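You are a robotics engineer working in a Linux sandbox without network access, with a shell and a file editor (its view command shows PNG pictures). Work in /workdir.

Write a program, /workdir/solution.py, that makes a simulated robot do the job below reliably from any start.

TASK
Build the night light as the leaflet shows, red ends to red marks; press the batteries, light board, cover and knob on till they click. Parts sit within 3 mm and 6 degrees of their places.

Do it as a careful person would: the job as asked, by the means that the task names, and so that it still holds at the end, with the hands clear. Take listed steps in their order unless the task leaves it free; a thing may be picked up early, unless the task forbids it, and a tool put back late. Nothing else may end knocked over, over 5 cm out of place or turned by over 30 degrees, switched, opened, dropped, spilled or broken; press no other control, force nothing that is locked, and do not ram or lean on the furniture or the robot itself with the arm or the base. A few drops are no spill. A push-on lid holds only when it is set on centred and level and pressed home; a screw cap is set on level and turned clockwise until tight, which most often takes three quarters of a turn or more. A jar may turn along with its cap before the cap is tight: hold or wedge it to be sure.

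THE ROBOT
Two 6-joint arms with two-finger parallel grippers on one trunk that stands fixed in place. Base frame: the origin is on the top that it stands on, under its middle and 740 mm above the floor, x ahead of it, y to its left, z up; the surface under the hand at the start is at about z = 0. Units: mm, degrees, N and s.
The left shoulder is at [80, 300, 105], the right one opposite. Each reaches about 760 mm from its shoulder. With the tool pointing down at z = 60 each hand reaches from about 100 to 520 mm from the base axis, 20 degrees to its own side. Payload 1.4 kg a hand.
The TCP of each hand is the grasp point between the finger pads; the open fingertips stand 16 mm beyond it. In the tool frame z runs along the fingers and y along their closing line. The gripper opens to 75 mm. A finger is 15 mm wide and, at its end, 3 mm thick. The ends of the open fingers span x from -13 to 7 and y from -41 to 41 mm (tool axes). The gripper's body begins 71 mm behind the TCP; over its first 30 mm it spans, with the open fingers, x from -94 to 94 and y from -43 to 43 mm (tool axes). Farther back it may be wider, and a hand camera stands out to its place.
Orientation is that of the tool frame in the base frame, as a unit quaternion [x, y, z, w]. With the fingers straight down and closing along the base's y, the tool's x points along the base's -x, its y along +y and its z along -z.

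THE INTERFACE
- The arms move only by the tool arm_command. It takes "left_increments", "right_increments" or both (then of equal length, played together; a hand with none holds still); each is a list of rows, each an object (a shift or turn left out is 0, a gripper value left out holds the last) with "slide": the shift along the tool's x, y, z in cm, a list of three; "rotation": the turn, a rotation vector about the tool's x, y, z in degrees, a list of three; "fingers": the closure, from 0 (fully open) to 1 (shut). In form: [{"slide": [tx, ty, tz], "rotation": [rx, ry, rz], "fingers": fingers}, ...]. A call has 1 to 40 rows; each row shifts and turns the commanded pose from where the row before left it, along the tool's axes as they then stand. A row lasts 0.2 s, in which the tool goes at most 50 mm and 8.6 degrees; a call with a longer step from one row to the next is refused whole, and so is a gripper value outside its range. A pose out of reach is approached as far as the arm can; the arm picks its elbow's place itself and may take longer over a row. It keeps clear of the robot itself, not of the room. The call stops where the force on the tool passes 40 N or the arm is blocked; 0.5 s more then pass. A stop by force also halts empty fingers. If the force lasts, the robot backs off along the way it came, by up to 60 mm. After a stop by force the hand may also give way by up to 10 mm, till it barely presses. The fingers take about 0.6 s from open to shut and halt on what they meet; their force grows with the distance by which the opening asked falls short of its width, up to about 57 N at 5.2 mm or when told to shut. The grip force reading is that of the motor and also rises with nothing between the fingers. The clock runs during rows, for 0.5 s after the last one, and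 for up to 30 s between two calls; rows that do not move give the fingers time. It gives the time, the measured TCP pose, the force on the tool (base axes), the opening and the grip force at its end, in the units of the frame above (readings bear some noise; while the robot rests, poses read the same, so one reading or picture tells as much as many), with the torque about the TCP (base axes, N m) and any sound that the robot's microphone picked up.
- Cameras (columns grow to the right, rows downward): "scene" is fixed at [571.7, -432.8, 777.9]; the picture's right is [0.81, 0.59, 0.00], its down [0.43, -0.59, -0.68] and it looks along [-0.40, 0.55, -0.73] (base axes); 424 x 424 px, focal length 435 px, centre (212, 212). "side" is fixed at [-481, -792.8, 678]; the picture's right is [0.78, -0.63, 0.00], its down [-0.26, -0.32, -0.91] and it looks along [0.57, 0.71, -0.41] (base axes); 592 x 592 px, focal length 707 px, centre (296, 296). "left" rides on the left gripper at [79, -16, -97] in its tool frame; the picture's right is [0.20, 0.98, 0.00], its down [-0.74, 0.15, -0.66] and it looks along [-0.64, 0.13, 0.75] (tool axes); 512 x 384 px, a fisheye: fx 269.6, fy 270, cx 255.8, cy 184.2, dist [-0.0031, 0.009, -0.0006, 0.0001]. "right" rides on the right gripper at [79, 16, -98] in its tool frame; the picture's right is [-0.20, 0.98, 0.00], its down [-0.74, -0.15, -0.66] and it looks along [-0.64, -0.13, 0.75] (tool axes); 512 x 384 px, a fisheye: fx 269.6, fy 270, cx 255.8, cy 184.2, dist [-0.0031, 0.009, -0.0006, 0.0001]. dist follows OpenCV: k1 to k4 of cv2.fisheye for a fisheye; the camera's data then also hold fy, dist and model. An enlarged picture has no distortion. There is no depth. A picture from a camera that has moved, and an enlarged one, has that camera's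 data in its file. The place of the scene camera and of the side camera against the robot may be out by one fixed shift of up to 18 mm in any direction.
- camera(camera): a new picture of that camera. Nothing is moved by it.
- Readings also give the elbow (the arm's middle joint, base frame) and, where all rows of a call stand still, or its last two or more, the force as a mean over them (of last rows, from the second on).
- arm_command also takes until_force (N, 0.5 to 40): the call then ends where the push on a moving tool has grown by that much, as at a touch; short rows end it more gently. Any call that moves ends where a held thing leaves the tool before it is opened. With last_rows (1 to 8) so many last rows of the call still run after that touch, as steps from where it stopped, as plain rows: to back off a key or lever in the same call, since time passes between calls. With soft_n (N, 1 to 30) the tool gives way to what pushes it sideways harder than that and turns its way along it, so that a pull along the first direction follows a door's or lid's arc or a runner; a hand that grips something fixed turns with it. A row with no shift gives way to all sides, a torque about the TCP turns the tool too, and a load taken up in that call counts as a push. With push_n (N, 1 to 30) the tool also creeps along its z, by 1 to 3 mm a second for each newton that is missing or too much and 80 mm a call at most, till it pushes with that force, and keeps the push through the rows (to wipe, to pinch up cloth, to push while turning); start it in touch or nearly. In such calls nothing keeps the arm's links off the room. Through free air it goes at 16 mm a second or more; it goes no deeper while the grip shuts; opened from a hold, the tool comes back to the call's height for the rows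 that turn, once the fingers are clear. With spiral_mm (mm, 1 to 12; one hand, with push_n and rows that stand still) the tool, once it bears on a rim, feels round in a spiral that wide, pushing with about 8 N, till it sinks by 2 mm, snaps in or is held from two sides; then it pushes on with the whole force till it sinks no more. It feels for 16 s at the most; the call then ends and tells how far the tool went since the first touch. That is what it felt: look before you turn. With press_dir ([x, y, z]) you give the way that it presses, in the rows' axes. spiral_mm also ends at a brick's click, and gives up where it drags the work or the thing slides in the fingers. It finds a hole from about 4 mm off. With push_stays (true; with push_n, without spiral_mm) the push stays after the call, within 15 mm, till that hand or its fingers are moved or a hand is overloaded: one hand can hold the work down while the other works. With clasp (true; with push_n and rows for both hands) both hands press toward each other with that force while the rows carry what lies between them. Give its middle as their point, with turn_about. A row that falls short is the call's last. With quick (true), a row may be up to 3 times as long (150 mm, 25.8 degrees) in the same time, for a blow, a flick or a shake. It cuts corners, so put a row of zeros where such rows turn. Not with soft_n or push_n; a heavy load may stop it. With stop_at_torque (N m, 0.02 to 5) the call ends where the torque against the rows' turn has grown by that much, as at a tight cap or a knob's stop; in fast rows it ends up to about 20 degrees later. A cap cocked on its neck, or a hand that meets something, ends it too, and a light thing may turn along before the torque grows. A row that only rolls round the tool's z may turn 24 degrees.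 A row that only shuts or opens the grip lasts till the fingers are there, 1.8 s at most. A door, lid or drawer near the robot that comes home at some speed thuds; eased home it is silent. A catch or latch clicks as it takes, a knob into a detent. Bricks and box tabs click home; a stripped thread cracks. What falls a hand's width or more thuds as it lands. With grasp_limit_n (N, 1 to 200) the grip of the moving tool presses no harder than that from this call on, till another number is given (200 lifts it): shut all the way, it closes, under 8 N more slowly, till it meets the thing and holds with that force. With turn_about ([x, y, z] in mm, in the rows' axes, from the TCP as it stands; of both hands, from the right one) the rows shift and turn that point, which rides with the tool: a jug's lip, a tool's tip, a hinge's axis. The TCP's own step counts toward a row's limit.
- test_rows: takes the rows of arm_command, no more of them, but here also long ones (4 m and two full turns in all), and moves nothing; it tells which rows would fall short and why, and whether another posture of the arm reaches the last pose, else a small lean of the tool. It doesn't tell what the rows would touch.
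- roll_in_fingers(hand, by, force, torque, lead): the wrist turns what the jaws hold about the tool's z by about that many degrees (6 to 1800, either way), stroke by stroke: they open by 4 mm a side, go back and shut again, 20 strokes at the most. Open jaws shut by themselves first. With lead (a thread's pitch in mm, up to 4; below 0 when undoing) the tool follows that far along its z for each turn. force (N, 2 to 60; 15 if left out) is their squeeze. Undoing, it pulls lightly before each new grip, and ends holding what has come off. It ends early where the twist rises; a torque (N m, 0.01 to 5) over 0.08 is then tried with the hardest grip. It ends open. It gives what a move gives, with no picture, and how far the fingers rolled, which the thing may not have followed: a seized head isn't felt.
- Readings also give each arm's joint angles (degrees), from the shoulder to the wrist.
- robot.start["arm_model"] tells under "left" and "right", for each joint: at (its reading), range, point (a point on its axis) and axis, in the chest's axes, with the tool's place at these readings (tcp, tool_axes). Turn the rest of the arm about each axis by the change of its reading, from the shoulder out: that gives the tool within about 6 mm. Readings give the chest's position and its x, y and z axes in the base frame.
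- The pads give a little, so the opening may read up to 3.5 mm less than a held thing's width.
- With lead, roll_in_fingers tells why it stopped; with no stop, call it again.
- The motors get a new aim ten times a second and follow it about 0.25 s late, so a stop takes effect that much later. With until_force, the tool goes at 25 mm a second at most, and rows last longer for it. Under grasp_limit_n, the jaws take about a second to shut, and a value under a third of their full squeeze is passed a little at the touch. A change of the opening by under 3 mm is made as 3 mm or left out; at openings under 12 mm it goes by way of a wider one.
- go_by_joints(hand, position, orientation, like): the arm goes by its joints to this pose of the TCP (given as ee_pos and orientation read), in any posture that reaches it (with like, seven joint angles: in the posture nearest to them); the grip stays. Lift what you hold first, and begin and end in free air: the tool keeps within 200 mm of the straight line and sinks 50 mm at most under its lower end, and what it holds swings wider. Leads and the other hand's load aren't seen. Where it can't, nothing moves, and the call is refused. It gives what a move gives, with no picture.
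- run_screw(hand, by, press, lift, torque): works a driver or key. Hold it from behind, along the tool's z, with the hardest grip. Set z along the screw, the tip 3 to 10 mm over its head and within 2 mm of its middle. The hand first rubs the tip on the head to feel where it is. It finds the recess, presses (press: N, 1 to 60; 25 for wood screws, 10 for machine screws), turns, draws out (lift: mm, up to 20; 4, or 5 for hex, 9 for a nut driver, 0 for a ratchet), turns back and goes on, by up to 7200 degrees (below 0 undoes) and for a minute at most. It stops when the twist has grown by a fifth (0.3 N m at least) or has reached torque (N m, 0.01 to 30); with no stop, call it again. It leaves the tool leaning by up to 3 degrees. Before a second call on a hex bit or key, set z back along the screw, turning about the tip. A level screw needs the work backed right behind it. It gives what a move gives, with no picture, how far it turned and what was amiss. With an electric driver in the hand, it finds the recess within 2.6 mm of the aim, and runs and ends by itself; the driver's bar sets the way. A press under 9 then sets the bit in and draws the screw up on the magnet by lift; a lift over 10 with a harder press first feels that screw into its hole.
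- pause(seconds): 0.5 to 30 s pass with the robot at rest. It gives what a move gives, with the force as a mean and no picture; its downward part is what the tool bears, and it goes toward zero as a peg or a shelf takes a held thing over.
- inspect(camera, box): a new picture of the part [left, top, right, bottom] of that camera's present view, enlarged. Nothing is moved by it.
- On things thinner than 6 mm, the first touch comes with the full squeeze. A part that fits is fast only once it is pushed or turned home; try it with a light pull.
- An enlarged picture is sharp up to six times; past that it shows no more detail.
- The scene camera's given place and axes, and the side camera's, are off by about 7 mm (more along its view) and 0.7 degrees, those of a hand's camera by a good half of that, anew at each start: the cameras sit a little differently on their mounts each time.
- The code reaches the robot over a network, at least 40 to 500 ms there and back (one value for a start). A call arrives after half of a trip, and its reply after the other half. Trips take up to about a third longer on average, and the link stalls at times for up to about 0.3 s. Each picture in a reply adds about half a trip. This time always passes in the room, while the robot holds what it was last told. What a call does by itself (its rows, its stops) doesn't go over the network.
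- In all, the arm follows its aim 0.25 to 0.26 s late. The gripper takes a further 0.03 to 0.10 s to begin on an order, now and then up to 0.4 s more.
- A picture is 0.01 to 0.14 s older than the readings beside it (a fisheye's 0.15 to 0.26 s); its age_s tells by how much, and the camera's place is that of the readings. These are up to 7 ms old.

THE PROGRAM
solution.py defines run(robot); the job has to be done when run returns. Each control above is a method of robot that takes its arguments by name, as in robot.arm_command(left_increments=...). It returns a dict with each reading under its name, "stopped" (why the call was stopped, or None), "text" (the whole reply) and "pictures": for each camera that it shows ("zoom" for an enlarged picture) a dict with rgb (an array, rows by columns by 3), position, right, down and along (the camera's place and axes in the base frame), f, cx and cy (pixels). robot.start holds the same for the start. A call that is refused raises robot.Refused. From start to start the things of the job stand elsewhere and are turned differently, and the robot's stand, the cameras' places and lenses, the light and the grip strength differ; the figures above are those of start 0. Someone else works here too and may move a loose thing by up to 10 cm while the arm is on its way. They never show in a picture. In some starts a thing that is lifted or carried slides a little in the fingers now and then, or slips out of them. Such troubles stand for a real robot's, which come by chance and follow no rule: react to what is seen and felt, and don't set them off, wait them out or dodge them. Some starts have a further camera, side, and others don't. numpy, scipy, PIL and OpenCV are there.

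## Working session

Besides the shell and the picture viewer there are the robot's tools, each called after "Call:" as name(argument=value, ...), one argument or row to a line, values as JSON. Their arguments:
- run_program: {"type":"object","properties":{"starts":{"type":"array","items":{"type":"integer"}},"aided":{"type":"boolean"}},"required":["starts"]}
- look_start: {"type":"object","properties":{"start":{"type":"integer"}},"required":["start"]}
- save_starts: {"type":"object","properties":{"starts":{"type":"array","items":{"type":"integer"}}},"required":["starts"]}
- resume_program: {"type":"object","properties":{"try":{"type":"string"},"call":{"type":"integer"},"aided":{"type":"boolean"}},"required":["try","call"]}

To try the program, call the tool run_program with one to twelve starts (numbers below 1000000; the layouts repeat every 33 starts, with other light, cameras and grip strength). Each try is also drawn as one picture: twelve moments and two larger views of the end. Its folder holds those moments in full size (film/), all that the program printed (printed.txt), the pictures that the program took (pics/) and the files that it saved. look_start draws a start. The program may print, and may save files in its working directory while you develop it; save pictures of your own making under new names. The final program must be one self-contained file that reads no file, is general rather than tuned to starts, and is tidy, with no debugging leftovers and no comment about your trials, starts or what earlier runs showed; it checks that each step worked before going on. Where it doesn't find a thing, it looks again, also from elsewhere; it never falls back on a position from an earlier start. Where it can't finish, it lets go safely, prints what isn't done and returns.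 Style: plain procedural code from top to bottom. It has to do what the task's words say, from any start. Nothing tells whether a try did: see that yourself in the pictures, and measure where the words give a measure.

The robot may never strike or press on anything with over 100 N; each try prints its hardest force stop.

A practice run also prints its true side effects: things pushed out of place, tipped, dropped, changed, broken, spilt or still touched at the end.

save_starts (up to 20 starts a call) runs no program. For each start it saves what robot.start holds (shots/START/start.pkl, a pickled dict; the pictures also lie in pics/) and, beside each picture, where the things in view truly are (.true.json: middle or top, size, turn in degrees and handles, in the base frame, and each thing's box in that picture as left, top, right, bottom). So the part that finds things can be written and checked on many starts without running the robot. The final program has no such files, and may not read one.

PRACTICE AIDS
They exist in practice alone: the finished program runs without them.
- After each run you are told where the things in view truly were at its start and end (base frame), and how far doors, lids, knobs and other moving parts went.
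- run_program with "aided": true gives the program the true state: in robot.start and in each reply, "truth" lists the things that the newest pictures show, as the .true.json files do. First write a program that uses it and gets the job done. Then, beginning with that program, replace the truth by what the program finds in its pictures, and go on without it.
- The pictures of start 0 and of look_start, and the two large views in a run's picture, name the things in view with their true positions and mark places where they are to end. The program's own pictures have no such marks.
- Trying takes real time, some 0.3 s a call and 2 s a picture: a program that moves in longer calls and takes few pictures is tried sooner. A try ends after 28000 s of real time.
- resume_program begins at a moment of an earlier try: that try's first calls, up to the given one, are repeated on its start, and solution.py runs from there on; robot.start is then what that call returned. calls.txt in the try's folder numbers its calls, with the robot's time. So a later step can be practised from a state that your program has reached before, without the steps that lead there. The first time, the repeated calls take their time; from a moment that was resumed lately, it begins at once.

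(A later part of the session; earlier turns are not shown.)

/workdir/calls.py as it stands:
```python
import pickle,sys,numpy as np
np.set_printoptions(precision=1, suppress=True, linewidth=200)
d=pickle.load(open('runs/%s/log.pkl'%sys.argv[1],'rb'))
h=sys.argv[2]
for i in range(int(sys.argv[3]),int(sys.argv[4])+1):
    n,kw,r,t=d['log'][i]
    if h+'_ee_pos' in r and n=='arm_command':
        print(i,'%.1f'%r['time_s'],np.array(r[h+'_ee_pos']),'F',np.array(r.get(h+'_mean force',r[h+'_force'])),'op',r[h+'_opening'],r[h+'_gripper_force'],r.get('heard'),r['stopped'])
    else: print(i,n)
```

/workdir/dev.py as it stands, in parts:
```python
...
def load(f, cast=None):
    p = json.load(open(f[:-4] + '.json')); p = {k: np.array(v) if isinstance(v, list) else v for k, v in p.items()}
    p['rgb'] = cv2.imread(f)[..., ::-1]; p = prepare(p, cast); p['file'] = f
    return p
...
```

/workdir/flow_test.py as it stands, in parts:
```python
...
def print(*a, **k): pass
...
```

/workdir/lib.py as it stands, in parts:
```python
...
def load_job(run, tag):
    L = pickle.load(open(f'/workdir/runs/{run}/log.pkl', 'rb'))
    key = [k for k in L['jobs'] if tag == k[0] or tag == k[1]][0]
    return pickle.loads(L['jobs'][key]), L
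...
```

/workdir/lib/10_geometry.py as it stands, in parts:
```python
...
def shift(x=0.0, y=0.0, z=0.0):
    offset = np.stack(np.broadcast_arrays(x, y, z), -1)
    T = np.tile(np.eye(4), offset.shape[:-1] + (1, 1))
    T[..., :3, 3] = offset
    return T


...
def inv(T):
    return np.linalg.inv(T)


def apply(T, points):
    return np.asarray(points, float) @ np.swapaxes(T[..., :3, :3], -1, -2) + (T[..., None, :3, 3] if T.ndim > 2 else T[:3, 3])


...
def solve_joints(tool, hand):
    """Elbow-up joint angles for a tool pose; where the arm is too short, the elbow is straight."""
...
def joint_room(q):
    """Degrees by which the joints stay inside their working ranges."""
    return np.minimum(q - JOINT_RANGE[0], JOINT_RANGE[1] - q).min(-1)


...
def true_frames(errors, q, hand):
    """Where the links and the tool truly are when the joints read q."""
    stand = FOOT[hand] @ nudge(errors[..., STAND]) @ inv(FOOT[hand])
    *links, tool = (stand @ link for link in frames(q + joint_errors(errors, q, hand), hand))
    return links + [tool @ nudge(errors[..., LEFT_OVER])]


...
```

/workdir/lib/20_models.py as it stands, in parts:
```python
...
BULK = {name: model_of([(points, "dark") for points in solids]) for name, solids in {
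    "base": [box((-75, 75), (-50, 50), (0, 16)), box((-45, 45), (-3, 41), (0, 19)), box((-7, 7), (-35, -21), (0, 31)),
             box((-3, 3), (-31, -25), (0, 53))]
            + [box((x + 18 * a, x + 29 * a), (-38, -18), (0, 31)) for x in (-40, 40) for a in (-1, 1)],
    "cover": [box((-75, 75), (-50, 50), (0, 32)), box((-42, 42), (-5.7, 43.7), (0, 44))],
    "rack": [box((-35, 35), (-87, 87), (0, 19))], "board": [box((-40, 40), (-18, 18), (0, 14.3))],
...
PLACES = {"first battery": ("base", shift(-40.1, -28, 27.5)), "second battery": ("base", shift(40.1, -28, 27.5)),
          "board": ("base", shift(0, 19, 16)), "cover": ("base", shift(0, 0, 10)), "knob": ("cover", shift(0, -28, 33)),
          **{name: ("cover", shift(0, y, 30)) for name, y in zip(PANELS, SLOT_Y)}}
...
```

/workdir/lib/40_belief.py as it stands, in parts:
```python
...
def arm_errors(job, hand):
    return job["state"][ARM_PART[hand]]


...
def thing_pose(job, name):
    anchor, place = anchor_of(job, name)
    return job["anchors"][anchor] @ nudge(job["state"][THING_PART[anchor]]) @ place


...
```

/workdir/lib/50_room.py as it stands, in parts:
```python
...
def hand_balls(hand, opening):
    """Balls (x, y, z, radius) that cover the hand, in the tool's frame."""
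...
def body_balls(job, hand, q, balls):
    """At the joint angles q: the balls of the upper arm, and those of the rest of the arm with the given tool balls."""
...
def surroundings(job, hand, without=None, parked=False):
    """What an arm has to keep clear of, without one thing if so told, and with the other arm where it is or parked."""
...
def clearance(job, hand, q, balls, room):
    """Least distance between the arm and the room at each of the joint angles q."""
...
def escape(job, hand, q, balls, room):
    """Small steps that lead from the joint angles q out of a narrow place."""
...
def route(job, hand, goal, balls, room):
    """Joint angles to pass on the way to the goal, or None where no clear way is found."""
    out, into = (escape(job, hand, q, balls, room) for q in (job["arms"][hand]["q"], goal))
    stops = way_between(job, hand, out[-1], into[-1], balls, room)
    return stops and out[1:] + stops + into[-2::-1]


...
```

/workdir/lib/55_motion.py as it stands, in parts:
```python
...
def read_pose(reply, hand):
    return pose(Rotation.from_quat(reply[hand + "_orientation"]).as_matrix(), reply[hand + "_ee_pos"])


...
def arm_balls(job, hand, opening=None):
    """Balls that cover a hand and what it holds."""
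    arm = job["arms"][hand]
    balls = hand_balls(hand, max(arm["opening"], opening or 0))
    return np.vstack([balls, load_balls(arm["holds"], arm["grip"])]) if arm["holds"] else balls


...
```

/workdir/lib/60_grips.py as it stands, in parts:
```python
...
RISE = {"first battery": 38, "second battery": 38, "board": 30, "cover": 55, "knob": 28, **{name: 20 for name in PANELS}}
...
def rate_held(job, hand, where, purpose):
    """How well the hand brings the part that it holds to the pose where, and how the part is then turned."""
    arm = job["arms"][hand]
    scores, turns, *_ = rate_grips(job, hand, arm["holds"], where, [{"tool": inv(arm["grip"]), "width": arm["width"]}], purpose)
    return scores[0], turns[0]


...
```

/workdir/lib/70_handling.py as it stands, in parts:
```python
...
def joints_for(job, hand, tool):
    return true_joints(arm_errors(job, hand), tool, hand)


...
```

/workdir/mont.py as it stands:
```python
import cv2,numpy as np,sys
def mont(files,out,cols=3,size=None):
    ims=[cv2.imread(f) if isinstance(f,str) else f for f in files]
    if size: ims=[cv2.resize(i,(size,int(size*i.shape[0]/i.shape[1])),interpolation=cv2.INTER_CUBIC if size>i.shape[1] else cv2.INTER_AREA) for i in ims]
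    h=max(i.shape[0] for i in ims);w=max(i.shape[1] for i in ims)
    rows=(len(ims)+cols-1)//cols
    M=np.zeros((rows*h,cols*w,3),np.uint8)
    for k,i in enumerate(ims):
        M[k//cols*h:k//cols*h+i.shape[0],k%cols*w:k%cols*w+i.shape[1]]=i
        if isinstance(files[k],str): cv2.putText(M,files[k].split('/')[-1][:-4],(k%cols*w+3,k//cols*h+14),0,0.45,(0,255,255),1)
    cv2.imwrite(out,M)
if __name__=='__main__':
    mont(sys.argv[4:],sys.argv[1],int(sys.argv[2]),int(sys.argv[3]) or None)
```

```bash
cd /workdir; cat > truth.py <<'EOF'
import pickle,sys,numpy as np
d=pickle.load(open('runs/%s/log.pkl'%sys.argv[1],'rb'))
last=None
for i,(n,kw,r,t) in enumerate(d['log']):
    tr=r.get('truth')
    if not tr: continue
    things = tr['things'] if isinstance(tr,dict) else tr
    for th in things:
        if sys.argv[2] in th['name']:
            s=(tuple(np.round(th['centre'],1)),th.get('yaw'),th.get('foot_top_z'),th.get('tilt'))
            if s!=last: print(i,n,s)
            last=s
EOF
python3 truth.py 017_start0 wave; python3 truth.py 017_start0 cover;  python3 truth.py 017_start0 hill; cat runs/017_start0/printed.txt | tail -20
```

```text
0 start ((np.float64(187.0), np.float64(-81.0), np.float64(31.0)), -106.0, [6.0, 55.0], 0)
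74 arm_command ((np.float64(187.0), np.float64(-82.0), np.float64(50.0)), -106.0, [25.0, 74.0], 0)
76 arm_command ((np.float64(149.0), np.float64(-77.0), np.float64(142.0)), -115.0, [107.0, 177.0], 11)
77 arm_command ((np.float64(87.0), np.float64(-171.0), np.float64(57.0)), 48.0, [0.0, 115.0], 139)
81 arm_command ((np.float64(87.0), np.float64(-172.0), np.float64(57.0)), 48.0, [0.0, 115.0], 139)
87 arm_command ((np.float64(86.0), np.float64(-172.0), np.float64(57.0)), 48.0, [0.0, 115.0], 139)
93 arm_command ((np.float64(86.0), np.float64(-173.0), np.float64(57.0)), 48.0, [0.0, 115.0], 139)
95 arm_command ((np.float64(86.0), np.float64(-173.0), np.float64(57.0)), 49.0, [0.0, 115.0], 138)
97 arm_command ((np.float64(87.0), np.float64(-173.0), np.float64(57.0)), 49.0, [0.0, 115.0], 138)
103 arm_command ((np.float64(87.0), np.float64(-173.0), np.float64(58.0)), 49.0, [0.0, 115.0], 138)
104 arm_command ((np.float64(87.0), np.float64(-174.0), np.float64(78.0)), 49.0, [21.0, 136.0], 138)
106 arm_command ((np.float64(356.0), np.float64(85.0), np.float64(249.0)), 22.0, [237.0, 261.0], 95)
107 inspect ((np.float64(356.0), np.float64(86.0), np.float64(249.0)), 22.0, [237.0, 261.0], 95)
108 arm_command ((np.float64(356.0), np.float64(86.0), np.float64(248.0)), 22.0, [237.0, 260.0], 95)
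110 arm_command ((np.float64(356.0), np.float64(86.0), np.float64(248.0)), 22.0, [236.0, 260.0], 95)
115 arm_command ((np.float64(356.0), np.float64(86.0), np.float64(248.0)), 22.0, [236.0, 259.0], 94)
121 arm_command ((np.float64(387.0), np.float64(78.0), np.float64(70.0)), 102.0, [43.0, 97.0], 2)
123 arm_command ((np.float64(392.0), np.float64(76.0), np.float64(73.0)), 102.0, [47.0, 99.0], 1)
126 arm_command ((np.float64(392.0), np.float64(81.0), np.float64(76.0)), 102.0, [45.0, 106.0], 6)
128 arm_command ((np.float64(392.0), np.float64(81.0), np.float64(79.0)), 102.0, [49.0, 110.0], 6)
129 arm_command ((np.float64(393.0), np.float64(81.0), np.float64(76.0)), 102.0, [46.0, 107.0], 6)
130 arm_command ((np.float64(392.0), np.float64(80.0), np.float64(75.0)), 102.0, [45.0, 106.0], 6)
131 arm_command ((np.float64(393.0), np.float64(81.0), np.float64(76.0)), 102.0, [46.0, 107.0], 6)
132 arm_command ((np.float64(392.0), np.float64(80.0), np.float64(74.0)), 102.0, [44.0, 105.0], 6)
133 arm_command ((np.float64(392.0), np.float64(80.0), np.float64(66.0)), 102.0, [35.0, 96.0], 6)
134 arm_command ((np.float64(395.0), np.float64(71.0), np.float64(66.0)), 102.0, [36.0, 97.0], 6)
135 arm_command ((np.float64(395.0), np.float64(71.0), np.float64(66.0)), 102.0, [39.0, 93.0], 2)
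136 arm_command ((np.float64(394.0), np.float64(76.0), np.float64(56.0)), 102.0, [32.0, 81.0], 1)
137 arm_command ((np.float64(394.0), np.float64(76.0), np.float64(55.0)), 102.0, [30.0, 79.0], 1)
138 arm_command ((np.float64(394.0), np.float64(76.0), np.float64(55.0)), 102.0, [30.0, 79.0], 0)
186 arm_command ((np.float64(395.0), np.float64(80.0), np.float64(55.0)), 102.0, [30.0, 79.0], 0)
187 arm_command ((np.float64(395.0), np.float64(81.0), np.float64(55.0)), 102.0, [30.0, 79.0], 0)
198 arm_command ((np.float64(395.0), np.float64(84.0), np.float64(55.0)), 102.0, [30.0, 79.0], 0)
199 arm_command ((np.float64(395.0), np.float64(85.0), np.float64(55.0)), 102.0, [30.0, 79.0], 0)
200 arm_command ((np.float64(395.0), np.float64(83.0), np.float64(55.0)), 102.0, [30.0, 79.0], 0)
263 arm_command ((np.float64(395.0), np.float64(85.0), np.float64(55.0)), 103.0, [30.0, 79.0], 0)
275 arm_command ((np.float64(394.0), np.float64(87.0), np.float64(55.0)), 103.0, [30.0, 79.0], 0)
343 arm_command ((np.float64(394.0), np.float64(86.0), np.float64(60.0)), 103.0, [28.0, 92.0], 7)
0 start ((np.float64(390.0), np.float64(78.0), np.float64(22.0)), -78.0, [0.0, 44.0], 0)
134 arm_command ((np.float64(392.0), np.float64(73.0), np.float64(22.0)), -78.0, [0.0, 44.0], 0)
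135 arm_command ((np.float64(393.0), np.float64(72.0), np.float64(22.0)), -78.0, [0.0, 44.0], 0)
136 arm_command ((np.float64(392.0), np.float64(75.0), np.float64(22.0)), -78.0, [0.0, 44.0], 0)
186 arm_command ((np.float64(393.0), np.float64(80.0), np.float64(22.0)), -78.0, [0.0, 44.0], 0)
188 arm_command ((np.float64(393.0), np.float64(81.0), np.float64(22.0)), -78.0, [0.0, 44.0], 0)
198 arm_command ((np.float64(392.0), np.float64(84.0), np.float64(22.0)), -78.0, [0.0, 44.0], 0)
199 arm_command ((np.float64(392.0), np.float64(85.0), np.float64(22.0)), -78.0, [0.0, 44.0], 0)
200 arm_command ((np.float64(393.0), np.float64(83.0), np.float64(22.0)), -78.0, [0.0, 44.0], 0)
263 arm_command ((np.float64(393.0), np.float64(85.0), np.float64(22.0)), -77.0, [0.0, 44.0], 0)
265 arm_command ((np.float64(392.0), np.float64(85.0), np.float64(22.0)), -77.0, [0.0, 44.0], 0)
275 arm_command ((np.float64(392.0), np.float64(87.0), np.float64(22.0)), -77.0, [0.0, 44.0], 0)
343 arm_command ((np.float64(392.0), np.float64(84.0), np.float64(22.0)), -77.0, [0.0, 44.0], 0)
344 arm_command ((np.float64(393.0), np.float64(83.0), np.float64(22.0)), -77.0, [0.0, 44.0], 0)
0 start ((np.float64(231.0), np.float64(-93.0), np.float64(43.0)), -106.0, [6.0, 79.0], 0)
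73 arm_command ((np.float64(232.0), np.float64(-93.0), np.float64(43.0)), -106.0, [6.0, 79.0], 0)
150 arm_command ((np.float64(231.0), np.float64(-93.0), np.float64(43.0)), -106.0, [6.0, 79.0], 0)
151 arm_command ((np.float64(231.0), np.float64(-93.0), np.float64(62.0)), -105.0, [25.0, 98.0], 0)
154 arm_command ((np.float64(229.0), np.float64(-88.0), np.float64(105.0)), -105.0, [68.0, 143.0], 1)
155 arm_command ((np.float64(231.0), np.float64(-96.0), np.float64(43.0)), -106.0, [6.0, 79.0], 1)
156 arm_command ((np.float64(231.0), np.float64(-96.0), np.float64(43.0)), -106.0, [6.0, 79.0], 0)
174 arm_command ((np.float64(231.0), np.float64(-96.0), np.float64(43.0)), -106.0, [7.0, 80.0], 0)
175 arm_command ((np.float64(231.0), np.float64(-97.0), np.float64(62.0)), -105.0, [25.0, 98.0], 0)
177 arm_command ((np.float64(406.0), np.float64(79.0), np.float64(92.0)), -78.0, [55.0, 130.0], 1)
178 inspect ((np.float64(406.0), np.float64(79.0), np.float64(92.0)), -78.0, [55.0, 129.0], 1)
180 arm_command ((np.float64(405.0), np.float64(78.0), np.float64(86.0)), -78.0, [45.0, 127.0], 4)
182 arm_command ((np.float64(405.0), np.float64(76.0), np.float64(87.0)), -78.0, [45.0, 129.0], 5)
183 arm_command ((np.float64(405.0), np.float64(78.0), np.float64(88.0)), -78.0, [47.0, 130.0], 5)
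184 arm_command ((np.float64(405.0), np.float64(78.0), np.float64(88.0)), -78.0, [46.0, 130.0], 5)
185 arm_command ((np.float64(406.0), np.float64(77.0), np.float64(80.0)), -78.0, [38.0, 122.0], 5)
186 arm_command ((np.float64(405.0), np.float64(87.0), np.float64(81.0)), -78.0, [39.0, 123.0], 5)
187 arm_command ((np.float64(405.0), np.float64(85.0), np.float64(78.0)), -78.0, [39.0, 116.0], 2)
188 arm_command ((np.float64(406.0), np.float64(84.0), np.float64(87.0)), -78.0, [48.0, 125.0], 2)
190 arm_command ((np.float64(407.0), np.float64(79.0), np.float64(90.0)), -78.0, [48.0, 131.0], 5)
192 arm_command ((np.float64(406.0), np.float64(82.0), np.float64(86.0)), -78.0, [45.0, 127.0], 5)
193 arm_command ((np.float64(405.0), np.float64(81.0), np.float64(87.0)), -78.0, [46.0, 129.0], 5)
194 arm_command ((np.float64(407.0), np.float64(81.0), np.float64(88.0)), -78.0, [47.0, 130.0], 5)
195 arm_command ((np.float64(406.0), np.float64(82.0), np.float64(88.0)), -77.0, [47.0, 130.0], 5)
196 arm_command ((np.float64(407.0), np.float64(81.0), np.float64(88.0)), -77.0, [47.0, 130.0], 5)
197 arm_command ((np.float64(406.0), np.float64(82.0), np.float64(78.0)), -77.0, [36.0, 120.0], 5)
198 arm_command ((np.float64(405.0), np.float64(91.0), np.float64(79.0)), -78.0, [37.0, 121.0], 5)
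199 arm_command ((np.float64(405.0), np.float64(89.0), np.float64(76.0)), -78.0, [38.0, 114.0], 1)
200 arm_command ((np.float64(406.0), np.float64(86.0), np.float64(67.0)), -78.0, [30.0, 103.0], 0)
201 arm_command ((np.float64(406.0), np.float64(86.0), np.float64(67.0)), -78.0, [31.0, 104.0], 0)
202 arm_command ((np.float64(406.0), np.float64(86.0), np.float64(67.0)), -78.0, [30.0, 103.0], 0)
263 arm_command ((np.float64(406.0), np.float64(87.0), np.float64(67.0)), -77.0, [30.0, 103.0], 0)
264 arm_command ((np.float64(406.0), np.float64(88.0), np.float64(67.0)), -77.0, [30.0, 103.0], 0)
265 arm_command ((np.float64(405.0), np.float64(88.0), np.float64(67.0)), -77.0, [30.0, 103.0], 0)
275 arm_command ((np.float64(405.0), np.float64(89.0), np.float64(67.0)), -77.0, [30.0, 103.0], 0)
276 arm_command ((np.float64(405.0), np.float64(90.0), np.float64(67.0)), -77.0, [30.0, 103.0], 0)
277 arm_command ((np.float64(405.0), np.float64(89.0), np.float64(67.0)), -77.0, [30.0, 103.0], 0)
343 arm_command ((np.float64(405.0), np.float64(86.0), np.float64(67.0)), -77.0, [30.0, 103.0], 0)
344 arm_command ((np.float64(406.0), np.float64(85.0), np.float64(67.0)), -77.0, [30.0, 103.0], 0)
345 arm_command ((np.float64(406.0), np.float64(86.0), np.float64(67.0)), -77.0, [30.0, 103.0], 0)
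Trying again: test drop
fitted wave
Trying again: test drop
fitted hill
Trying again: test drop
fitted mountain
Trying again: test drop
fitted sun
calls 350 cpu 85
```

```bash
cd /workdir; tail -32 runs/017_start0/said.txt | cut -c1-190; python3 truth.py 017_start0 sun | tail -12 | sed 's/np.float64//g'; python3 calls.py 017_start0 left 336 350; python3 calls.py 017_start0 right 336 350; ls runs/017_start0/film
```

```text
[294 628s]   panel sun [(0.32, array([449.,  15.,  13.]), array([-0.8,  0.6,  0. ])), (0.33, array([446.,  10.,  11.]), array([-0.7,  0.7, -0. ])), (0.33, array([437.,   7.,  32.]), array([-
[295 628s]   #79 found 0.64 False sun share 0.46 n 63 odd -1 moved [ -7.1  -9.8 -58.    5.9  10.1  -2.3]
[297 635s]   panel sun [(0.12, array([534.,  -1.,  16.]), array([ 0.1, -0.2,  1. ])), (0.12, array([516.,  41.,  59.]), array([-0.6,  0.2,  0.8])), (0.11, array([523.,  41.,  43.]), array([-
[298 635s]   #80 found 0.39 False sun share 0.41 n 20 odd -1 moved [ 10.5   5.3  -0.7   1.5 -12.1  -3.1]
[300 639s]   panel sun [(0.09, array([423.,   3.,  18.]), array([-0.8,  0.6, -0.2])), (0.09, array([492., -68.,  10.]), array([-0.1, -0.1,  1. ])), (0.09, array([473.,  48.,  55.]), array([-
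[303 648s]   panel sun [(0.14, array([ 249., -137.,   13.]), array([ 0.1, -0.9,  0.3])), (0.15, array([ 280., -111.,   91.]), array([-0. ,  0.9,  0.5])), (0.13, array([ 239., -103.,  136.]),
[306 654s]   panel sun [(0.21, array([414., -36.,  38.]), array([-0.7,  0.8,  0.1])), (0.19, array([380.,   5.,  20.]), array([-0.3,  0.1,  0.9])), (0.19, array([395.,  -2.,  29.]), array([-
[307 654s]   #81 found 0.67 False sun share 0.31 n 40 odd -1 moved [ 2.5 -0.9  1.9 -0.9 -1.3  2. ]
[309 658s]   panel sun [(0.57, array([419., -20., 102.]), array([-0.7,  0.7, -0. ])), (0.55, array([487.,  56.,  60.]), array([-0.8,  0.6, -0.1])), (0.52, array([393.,  49.,  35.]), array([-
[310 658s]   #82 found 0.71 True sun share 0.86 n 119 odd 0 moved [ 2.2  1.2  6.3 -0.3 -2.9  2.2]
[312 663s]   #83 observe sun share 0.99 n 103 odd 1 moved [-0.5  0.9 -1.  -0.1 -0.  -0.1]
[312 663s] ===== sun right score -177 False out [ 0.  0. -1.] pitch 0
[314 671s]   #84 observe sun share 0.60 n 49 odd 2 moved [-0.1  1.   1.   0.3 -0.1 -0.1]
[318 678s]     unsettled [-1.7  0.3 -0.9  0.1 -0.3 -0.1]
[319 680s] closed sun 3.4 [-0.1  0.5 -1.  -0.   0.1 -0. ]
[321 682s]   #85 held sun share 0.50 n 36 odd -1 moved [ 0.   0.1 -2.   0.2 -0.1 -0. ]
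[321 682s]   #86 held sun share 0.53 n 38 odd -1 moved [ 0.1  0.1 -2.3  0.2 -0.1 -0. ]
[322 696s] ===== handover sun left score 101 True out [0. 0. 1.]
[323 696s]   #87 held sun share 0.99 n 77 odd -1 moved [ 0.2  0.1 -2.3  0.1  0.1  0.1]
[325 705s]   #88 observe sun share 1.00 n 44 odd 0 moved [-1.8  0.4 -1.   0.4 -0.6  0.2]
[328 722s]   #89 observe sun share 0.89 n 127 odd 1 moved [-0.8 -2.1  0.1 -0.2  0.5  0.2]
[330 726s] closed sun 3.4 [-1.   0.6  0.3 -0.1 -0.3 -0.1]
[335 738s]   #90 held sun share 0.97 n 128 odd -1 moved [-0.9  0.3  0.3  0.2  0.1  0.2]
[338 749s]   #91 observe cover share 1.00 n 36 odd 6 moved [-2.6 -1.6 -1.5 -0.2  0.4 -0.1]
[339 749s]   #92 held sun share 0.83 n 76 odd -1 moved [-0.8  0.1  0.2  0.1  0.1  0.3]
[341 752s]   #93 observe cover share 1.00 n 47 odd 1 moved [-0.9 -0.  -0.6 -0.1  0.1 -0. ]
[341 752s] try sun cover (0, 0) 5
[342 755s] down sun [-6.2  0.7 13.   0.2  6.3  0.2] [ 1.2 -0.5  0.5]
[343 757s] down sun [ 2.4 -0.6 11.6 -0.   6.6  0.4] [-1.8  1.7  0.3]
[344 759s] down sun [1.7 0.7 4.6 0.  2.7 0.9] [ 2.5 -0.5  0.5]
[345 762s] down sun [ 1.6  1.3  0.5  0.2 -0.3  0.1] [ 2.  -0.4  1.7]
[349 767s]   #94 observe sun share 0.73 n 90 odd 3 moved [ 2.3  0.9 -0.2  0.  -0.3  0.4]
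330 arm_command (((369.0), (170.0), (295.0)), -17.0, [230.0, 361.0], 111)
332 arm_command (((369.0), (170.0), (295.0)), -17.0, [229.0, 361.0], 111)
333 arm_command (((368.0), (170.0), (295.0)), -17.0, [229.0, 361.0], 111)
336 arm_command (((442.0), (107.0), (131.0)), -76.0, [66.0, 197.0], 5)
337 arm_command (((427.0), (93.0), (114.0)), -77.0, [49.0, 178.0], 1)
340 arm_command (((426.0), (91.0), (114.0)), -77.0, [44.0, 184.0], 7)
342 arm_command (((427.0), (91.0), (106.0)), -77.0, [36.0, 177.0], 7)
343 arm_command (((428.0), (84.0), (105.0)), -77.0, [34.0, 176.0], 7)
344 arm_command (((428.0), (87.0), (98.0)), -77.0, [31.0, 165.0], 3)
345 arm_command (((427.0), (90.0), (94.0)), -77.0, [30.0, 158.0], 0)
346 arm_command (((427.0), (90.0), (95.0)), -77.0, [30.0, 159.0], 0)
347 arm_command (((427.0), (91.0), (94.0)), -77.0, [30.0, 158.0], 0)
336 747.2 [435.8 113.9 190.4] F [3.5 0.8 1.5] op 3.4 56.7 None None
337 748.8 [425.1  98.9 172.7] F [-0.3  0.2  0.6] op 3.4 56.3 None None
338 inspect
339 inspect
340 751.9 [426.4  90.8 173.2] F [-2.4  0.7  0. ] op 3.4 57.1 None None
341 inspect
342 754.7 [427.   91.8 165.6] F [ 1.2 -0.5  0.5] op 3.4 57.2 None None
343 757.3 [428.1  82.5 164.2] F [-1.8  1.7  0.3] op 3.4 56.9 None None
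344 759.3 [427.4  91.5 157.6] F [ 2.5 -0.5  0.5] op 3.4 57.0 None None
345 761.9 [426.3  97.8 153.4] F [ 2.  -0.4  1.7] op 3.4 56.9 None None
346 763.2 [425.8  97.5 153.8] F [-1.4  0.2 -0.1] op 3.4 57.0 None None
347 764.9 [426.   97.4 153.9] F [ 0.7  0.1 -0.3] op 13.4 0.1 None None
348 766.9 [426.3  97.4 186.2] F [-1.8 -0.1 -1.8] op 13.4 0.1 None None
349 inspect
350 772.5 [234.4 325.3 323.6] F [-0.3  0.5  0.5] op 13.4 0.1 None None
336 747.2 [ 232.9 -324.9  325. ] F [0.5 0.2 1.1] op 13.4 0.1 None None
337 748.8 [ 232.8 -324.9  324.9] F [0.8 0.7 1. ] op 13.4 0.0 None None
338 inspect
339 inspect
340 751.9 [ 232.8 -324.9  324.9] F [0.4 0.6 0.5] op 13.4 0.1 None None
341 inspect
342 754.7 [ 232.8 -324.9  324.9] F [0.5 0.6 0.4] op 13.4 0.1 None None
343 757.3 [ 232.8 -324.9  324.8] F [0.1 0.2 0.5] op 13.4 0.1 None None
344 759.3 [ 232.8 -324.9  324.8] F [0.5 0.4 0.6] op 13.4 0.0 None None
345 761.9 [ 232.7 -324.9  324.8] F [0.3 0.2 0.5] op 13.4 0.0 None None
346 763.2 [ 232.7 -324.9  324.8] F [-0.1  0.2  0.2] op 13.4 0.0 None None
347 764.9 [ 232.7 -324.9  324.8] F [0.2 0.6 0.7] op 13.4 0.1 None None
348 766.9 [ 232.7 -324.9  324.7] F [0.3 0.4 0.6] op 13.4 0.0 None None
349 inspect
350 772.5 [ 232.7 -325.   324.7] F [ 0.6  0.7 -0.5] op 13.4 0.0 None None
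00_0s.png
01_24s.png
02_61s.png
03_84s.png
04_132s.png
05_170s.png
06_244s.png
07_303s.png
08_419s.png
09_520s.png
10_696s.png
11_773s.png
```

```bash
cd /workdir; mkdir -p v; rm -f v/*.png; python3 mont.py v/a.png 2 640 runs/017_start0/film/11_773s.png runs/017_start0/t093.jpg runs/017_start0/t094.jpg runs/017_start0/t091.jpg
```

```text
(no output)
```

View /workdir/v/a.png

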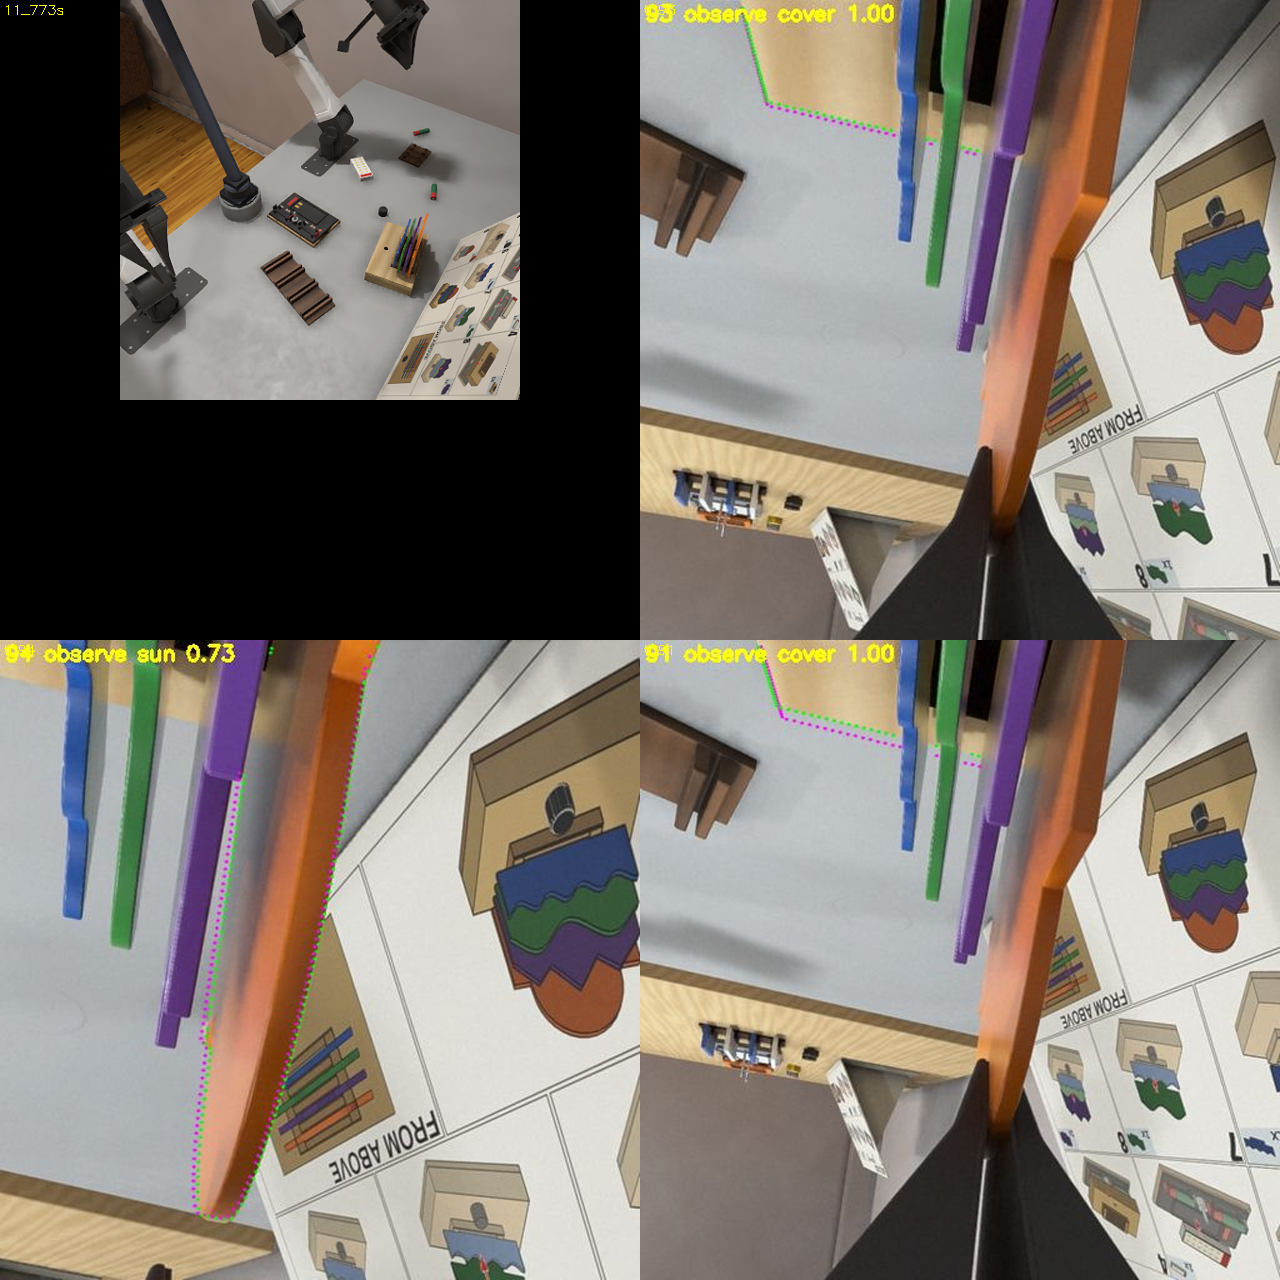

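```bash
cd /workdir; cat > /tmp/t.py <<'EOF'
from lib import *
job,L=load_job('017_start0',312)
for call in (340,342,343,344,345):
    r=L['log'][call][2]
    q=solve_joints(read_pose(r,'left'),'left')
    balls=hand_balls('left',4)
    up,outer=body_balls(job,'left',q,balls)
    T=true_frames(arm_errors(job,'left'),q,'left')[-1]
    for name in ('wave','hill','mountain','cover'):
        P=thing_pose(job,name); m=BULK[name]
        pl=m['planes']@inv(P)
        d=np.maximum.reduceat(outer[:,:3]@pl[:,:3].T+pl[:,3],m['first'],axis=1).min(1)-outer[:,3]
        print(call,name,d.min().round(1),d.argmin(),apply(inv(P),outer[d.argmin(),:3]),outer[d.argmin(),3])
    print(np.degrees(np.arccos(-T[2,2])), apply(inv(thing_pose(job,'wave')),(T@job['arms']['left']['mount'])[:3,3]))
EOF
PYTHONPATH=. python3 /tmp/t.py
```

```text
Traceback (most recent call last):
  File "/tmp/t.py", line 1, in <module>
    from lib import *
  File "/workdir/lib.py", line 2, in <module>
    for _f in sorted(glob.glob('/workdir/lib/*.py')): exec(compile(open(_f).read(), _f, 'exec'))
                                                      ~~~~^^^^^^^^^^^^^^^^^^^^^^^^^^^^^^^^^^^^^^
  File "/workdir/lib/10_geometry.py", line 5, in <module>
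    import cv2
ModuleNotFoundError: No module named 'cv2'
```

```bash
cd /workdir; echo $PYTHONPATH; cp /tmp/t.py t.py; python3 t.py
```

```text
340 wave 73.7 4 [ -4.65 -27.98 124.71] 2.0
340 hill 49.7 4 [  4.65  16.98 124.71] 2.0
340 mountain 23.1 4 [  4.65   5.98 124.71] 2.0
340 cover 108.7 4 [  4.65  30.48 154.71] 2.0
43.1784260443063 [129.87 -14.97 160.36]
342 wave 66.1 4 [ -3.69 -28.65 117.1 ] 2.0
342 hill 42.1 4 [  3.69  17.65 117.1 ] 2.0
342 mountain 15.5 4 [  3.69   6.65 117.1 ] 2.0
342 cover 101.1 4 [  3.69  31.15 147.1 ] 2.0
43.10914637973866 [130.74 -15.19 152.91]
343 wave 64.6 5 [-12.93 -34.68 115.62] 2.0
343 hill 40.6 5 [ 12.93  23.68 115.62] 2.0
343 mountain 16.4 5 [ 12.93  12.68 115.62] 2.0
343 cover 99.6 5 [ 12.93  37.18 145.62] 2.0
42.72144862812508 [121.15 -13.7  152.39]
344 wave 58.1 5 [ -4.89 -35.73 109.12] 2.0
344 hill 34.1 5 [  4.89  24.73 109.12] 2.0
344 mountain 8.1 4 [  4.98   6.73 109.13] 2.0
344 cover 93.1 5 [  4.89  38.23 139.12] 2.0
46.65007631150338 [131.22 -13.59 136.6 ]
345 wave 54.1 4 [  0.72 -28.79 105.06] 2.0
345 hill 30.1 4 [ -0.72  17.79 105.06] 2.0
345 mountain 3.1 4 [ -0.72   6.79 105.06] 2.0
345 cover 82.9 56 [-143.68   18.83  151.88] 25.0
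49.614302495828035 [138.36 -15.48 125.41]
```

```bash
cd /workdir; grep -v "mark \|leaflet" runs/017_start7/said.txt | cut -c1-170 | tail -48 | head -34; cat > t.py <<'EOF'
from lib import *
job,L=load_job('017_start7','trouble')
for hand,arm in job['arms'].items(): print(hand,arm['q'],arm['holds'],arm['opening'])
hand='right'; arm=job['arms'][hand]; name=arm['holds']
holder,place=PLACES[name]
score,like=rate_held(job,hand,thing_pose(job,holder)@place,'fit'); print(score)
tool=thing_pose(job,holder)@place@shift(z=RISE[name])@like@inv(arm['grip'])
q=joints_for(job,hand,tool); print(q,joint_room(q))
room=surroundings(job,hand); balls=arm_balls(job,hand)
print('clear',clearance(job,hand,np.array([arm['q'],q]),balls,room))
for p in (arm['q'],q):
    e=escape(job,hand,p,balls,room); print(len(e),clearance(job,hand,np.array(e),balls,room))
t=time.time(); print(route(job,hand,q,balls,room),time.time()-t)
print(job['anchors'].keys(), job['fitted'].keys(), room['floor'])
EOF
python3 t.py
```

```text
[95 215s]   #32 held hill share 0.87 n 59 odd -1 moved [-0.  -0.1  0.1 -0.1 -1.4 -0.2]
[97 220s] DROPPED hill [217.1 -95.5 104.1]
[97 220s] SETBACK test drop
[99 222s]   panel hill [(0.5, array([ 252., -101.,   16.]), array([-0.1,  0. ,  1. ])), (0.43, array([ 225., -113.,   88.]), array([0.8, 0.5, 0.4])), (0.41, array([273., 
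[100 222s]   #33 found 0.87 True hill share 0.99 n 113 odd 0 moved [-0.7  4.4 -0.5  4.5  1.5  3.2]
[102 227s]   #34 observe hill share 1.00 n 142 odd 3 moved [ 0.7  0.6  1.9  0.2  0.2 -0.2]
[102 227s] ===== hill left score -205 False out [ 0. -1.  0.] pitch 0
[104 235s]   #35 observe hill share 0.78 n 131 odd 4 moved [ 1.4  0.2 -0.8 -0.2  0.  -0.6]
[108 243s]     unsettled [-0.   0.7 -1.  -0.1 -0.   0.1]
[109 244s] closed hill 58.8 [ 0.6 -0.5  1.9  0.2  0.2  0.1]
[111 246s]   #36 held hill share 0.76 n 125 odd -1 moved [-0.2 -2.2  2.3  0.2 -1.   0. ]
[112 259s] ===== handover hill right score 74 True out [0. 0. 1.]
[113 259s]   #37 held hill share 0.97 n 153 odd -1 moved [-0.2 -0.  -0.2  0.4 -0.8  0.2]
[115 265s]   #38 observe hill share 0.92 n 78 odd 0 moved [ 0.8 -1.9  0.7 -0.1 -1.2  0.1]
[118 279s]   #39 observe hill share 0.82 n 97 odd 1 moved [ 0.8  2.2 -2.5 -0.4  0.1  0.7]
[121 286s] closed hill 3.1 [ 0.8  0.2 -0.1  0.1  0.3  0.2]
[126 295s]   #40 held hill share 0.72 n 84 odd -1 moved [ 1.1 -0.3 -0.9 -0.1 -0.3  0.2]
[128 301s]   #41 observe cover share 0.99 n 112 odd 2 moved [ 4.1 -0.1  1.8 -0.5 -0.   0. ]
[131 312s] SETBACK the right hand found no way
[134 319s] SETBACK the right hand found no way
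[137 327s] SETBACK the right hand found no way
[140 334s] SETBACK the right hand found no way
[143 341s] SETBACK the right hand found no way
[146 348s] SETBACK the right hand found no way
[149 356s] SETBACK the right hand found no way
[152 364s] SETBACK the right hand found no way
[155 371s] SETBACK the right hand found no way
[158 379s] SETBACK the right hand found no way
[161 386s] SETBACK the right hand found no way
[164 392s] SETBACK the right hand found no way
[167 399s] SETBACK the right hand found no way
[170 406s] SETBACK the right hand found no way
[173 413s] SETBACK the right hand found no way
[176 420s] SETBACK the right hand found no way
left [  8.1  -34.91  87.39  80.09  -0.27   0.7 ] None 68.7
right [75.68 45.93 55.65 18.32 -0.45 -0.56] hill 3.1
59.22379664473526
[76.43 57.65 34.26 34.22 -1.83  2.84] 10.25568696862117
clear [14.1  5. ]
3 [14.1  22.86 27.9 ]
6 [ 5.    9.26 12.39 16.32 20.9  26.83]
[array([76.27, 42.31, 63.07, 13.15,  3.22,  0.24]), array([76.11, 42.12, 64.  , 12.17,  2.15, -2.52]), array([76.86, 44.23, 59.45, 16.41,  2.17, -2.42]), array([76.48, 48.69, 50.99, 22.62,  0.12, -1.33]), array([77.04, 54.04, 40.78, 29.23,  1.73,  0.38]), array([76.43, 57.65, 34.26, 34.22, -1.83,  2.84])] 0.1059427261352539
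dict_keys(['leaflet', 'base', 'knob', 'cover', 'rack', 'first battery', 'second battery', 'board', 'rest']) dict_keys(['mountain', 'sun', 'wave']) 0.0
```

```bash
cd /workdir; python3 - <<'EOF'
import pickle,numpy as np
np.set_printoptions(precision=1, suppress=True, linewidth=200)
d=pickle.load(open('runs/017_start7/log.pkl','rb'))
for i in range(126,136):
    n,kw,r,t=d['log'][i]
    print(i,n,[k for k in kw],len(kw.get('right_increments',[])),r.get('right_ee_pos'),r.get('right_joint angles'),r.get('right_force'),r.get('stopped'))
print(d['log'][130][2]['text'][:900])
EOF
python3 truth.py 017_start7 cover | sed 's/np.float64//g';python3 truth.py 017_start7 leaflet | sed 's/np.float64//g'; python3 truth.py 017_start7 hill | sed 's/np.float64//g' | tail -8; rm -f v/*.png; python3 mont.py v/a.png 2 512 runs/017_start7/film/09* runs/017_start7/t041.jpg
```

```text
126 inspect ['camera', 'box'] 0 None None None None
127 arm_command ['right_increments'] 17 [207.1, 192.2, 211.9] [79.5, 34.2, 0.0, 46.7, 68.5, 94.4, -74.1] [-1.6, -4.5, -3.2] None
128 inspect ['camera', 'box'] 0 None None None None
129 arm_command ['right_increments'] 24 [216.5, 324.2, 129.8] [75.7, 47.2, 0.0, 53.6, 22.2, 90.4, 4.9] [-0.5, -3.7, -1.0] None
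130 arm_command ['right_increments'] 10 [213.8, 325.8, 133.4] [75.8, 46.6, 0.0, 54.6, 20.8, 89.2, 2.3] [-1.1, -4.9, -0.9] None
131 arm_command ['right_increments'] 10 [215.1, 321.9, 136.2] [75.5, 45.4, 0.0, 56.1, 20.3, 88.5, 2.0] [-0.8, -2.8, -1.4] None
132 arm_command ['right_increments'] 11 [215.4, 318.6, 134.3] [75.8, 45.6, 0.0, 55.2, 22.4, 90.6, 3.7] [-0.9, -2.2, -0.8] None
133 arm_command ['right_increments'] 10 [211.8, 329.5, 134.9] [76.7, 46.6, 0.0, 54.9, 19.5, 91.1, 0.6] [-0.4, -3.0, -2.1] None
134 arm_command ['right_increments'] 11 [216.8, 315.7, 137.4] [77.4, 45.7, 0.0, 54.2, 23.9, 96.8, 1.6] [0.5, 0.7, 0.4] None
135 arm_command ['right_increments'] 9 [214.0, 320.4, 135.8] [76.5, 45.9, 0.0, 54.4, 22.6, 91.7, 0.4] [-2.1, -8.1, -3.0] None
time_s: 309.3
left_ee_pos: [232.0, 325.4, 321.4]
left_orientation: [-0.061, 0.915, 0.032, 0.397]
left_force: [0.5, -0.5, 0.0]
left_torque: [0.03, 0.01, 0.0]
left_opening: 68.7
left_gripper_force: 0.0
left_joint angles: [-8.0, -34.8, 0.0, 87.6, 80.2, 90.4, -0.5]
left_elbow: [-70.1, 282.0, 321.9]
right_ee_pos: [213.8, 325.8, 133.4]
right_orientation: [-0.526, 0.699, 0.31, 0.373]
right_force: [-1.1, -4.9, -0.9]
right_torque: [0.02, 0.01, -0.02]
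right_opening: 3.1
right_gripper_force: 58.8
right_joint angles: [75.8, 46.6, 0.0, 54.6, 20.8, 89.2, 2.3]
right_elbow: [112.0, -95.1, 286.0]
right hand out of reach, approached as far as the arm can: row 7 (row 7: the arm would meet the other arm; short by 5.0 mm and 1.0 degrees)
right joints allow a turn about the tool's z of: [110.0, -90.0]
chest position: [-0.1, 0.1, 105.0]
chest axes: [[1.0, 0.0, 0.0], [0.0, 1.0, 0.0], [0.0, 0.0, 1.0]]
0 start (((199.0), (392.0), (22.0)), -101.0, [0.0, 44.0], 0)
79 arm_command (((199.0), (387.0), (22.0)), -101.0, [0.0, 44.0], 0)
80 arm_command (((199.0), (386.0), (22.0)), -101.0, [0.0, 44.0], 0)
81 arm_command (((199.0), (389.0), (22.0)), -101.0, [0.0, 44.0], 0)
19 arm_command (((612.0), (238.0), (133.0)), -95.0, [0.0, 265.0], 0)
198 arm_command (((301.0), (-83.0), (64.0)), 106.0, [22.0, 106.0], 5)
199 arm_command (((302.0), (-83.0), (63.0)), 106.0, [21.0, 105.0], 5)
200 arm_command (((301.0), (-83.0), (54.0)), 106.0, [12.0, 96.0], 6)
201 arm_command (((304.0), (-94.0), (54.0)), 106.0, [11.0, 96.0], 6)
202 arm_command (((303.0), (-91.0), (49.0)), 105.0, [11.0, 87.0], 2)
203 arm_command (((301.0), (-84.0), (43.0)), 105.0, [6.0, 79.0], 0)
204 arm_command (((301.0), (-83.0), (43.0)), 105.0, [6.0, 80.0], 1)
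205 arm_command (((301.0), (-83.0), (43.0)), 105.0, [6.0, 79.0], 0)
```

View /workdir/v/a.png

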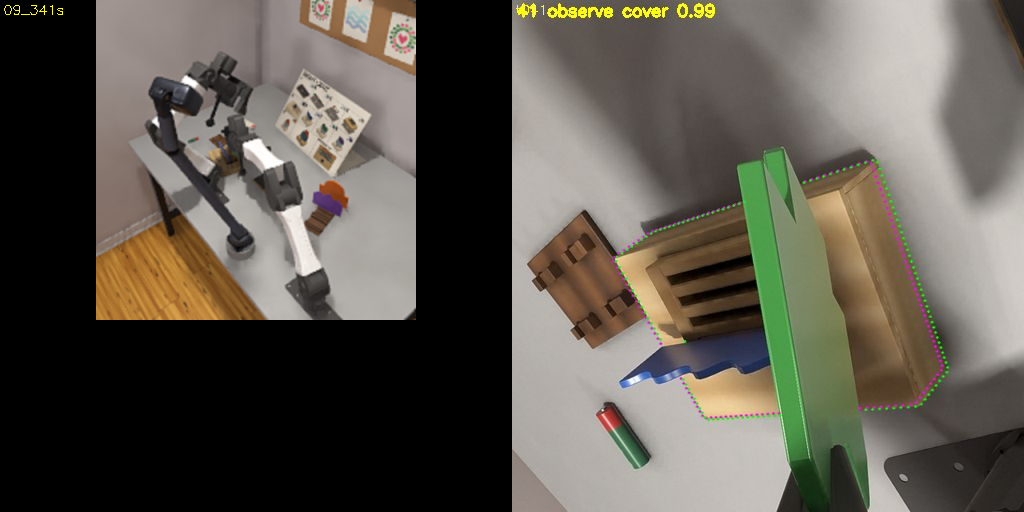

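```bash
cd /workdir; for r in runs/01[2-6]_*; do echo -n "$r: "; grep -h "SETBACK" $r/said.txt 2>/dev/null | sed 's/.*SETBACK//' | sort | uniq -c | tr '\n' ';'; echo; done; grep -l "would meet" runs/*/calls.txt 2>/dev/null; python3 - <<'EOF'
import pickle,glob,re,collections
for f in sorted(glob.glob('/workdir/runs/01[5-7]*/log.pkl')):
    d=pickle.load(open(f,'rb'))
    c=collections.Counter(re.sub(r'[\d.]+','N',m) for e in d['log'] for m in re.findall(r'out of reach[^\n]*',e[2].get('text','')))
    if c: print(f,dict(c))
EOF
```

```text
runs/012_start0: 
runs/012_start1: 
runs/012_start2: 
runs/013_start0: 
runs/013_start1: 
runs/013_start2: 
runs/014_start1: 
runs/014_start15: 
runs/014_start2: 
runs/014_start31: 
runs/015_start34: 
runs/015_start35: 
runs/015_start48:       1  the cover slipped out of the fingers;      1  the first battery slipped out of the fingers;
runs/016_start33:       1  the right hand found no way;
runs/016_start36:       1  the cover slipped out of the fingers;
runs/016_start37:       1  the cover is not where it was;
runs/016_start38: 
runs/016_start39:       1  the second battery is not where it was;
runs/016_start40: 
runs/016_start41: 
runs/016_start42:       1  the hill slipped out of the fingers;      2  the second battery is not where it was;
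runs/016_start43:       1  the second battery slipped out of the fingers;
runs/016_start44:       1  the knob is not where it was;
runs/016_start45: 
runs/016_start46:       1  the base has moved;
/workdir/runs/017_start7/log.pkl {'out of reach, approached as far as the arm can: row N (row N: the arm would meet the other arm; short by N mm and N degrees)': 60}
```

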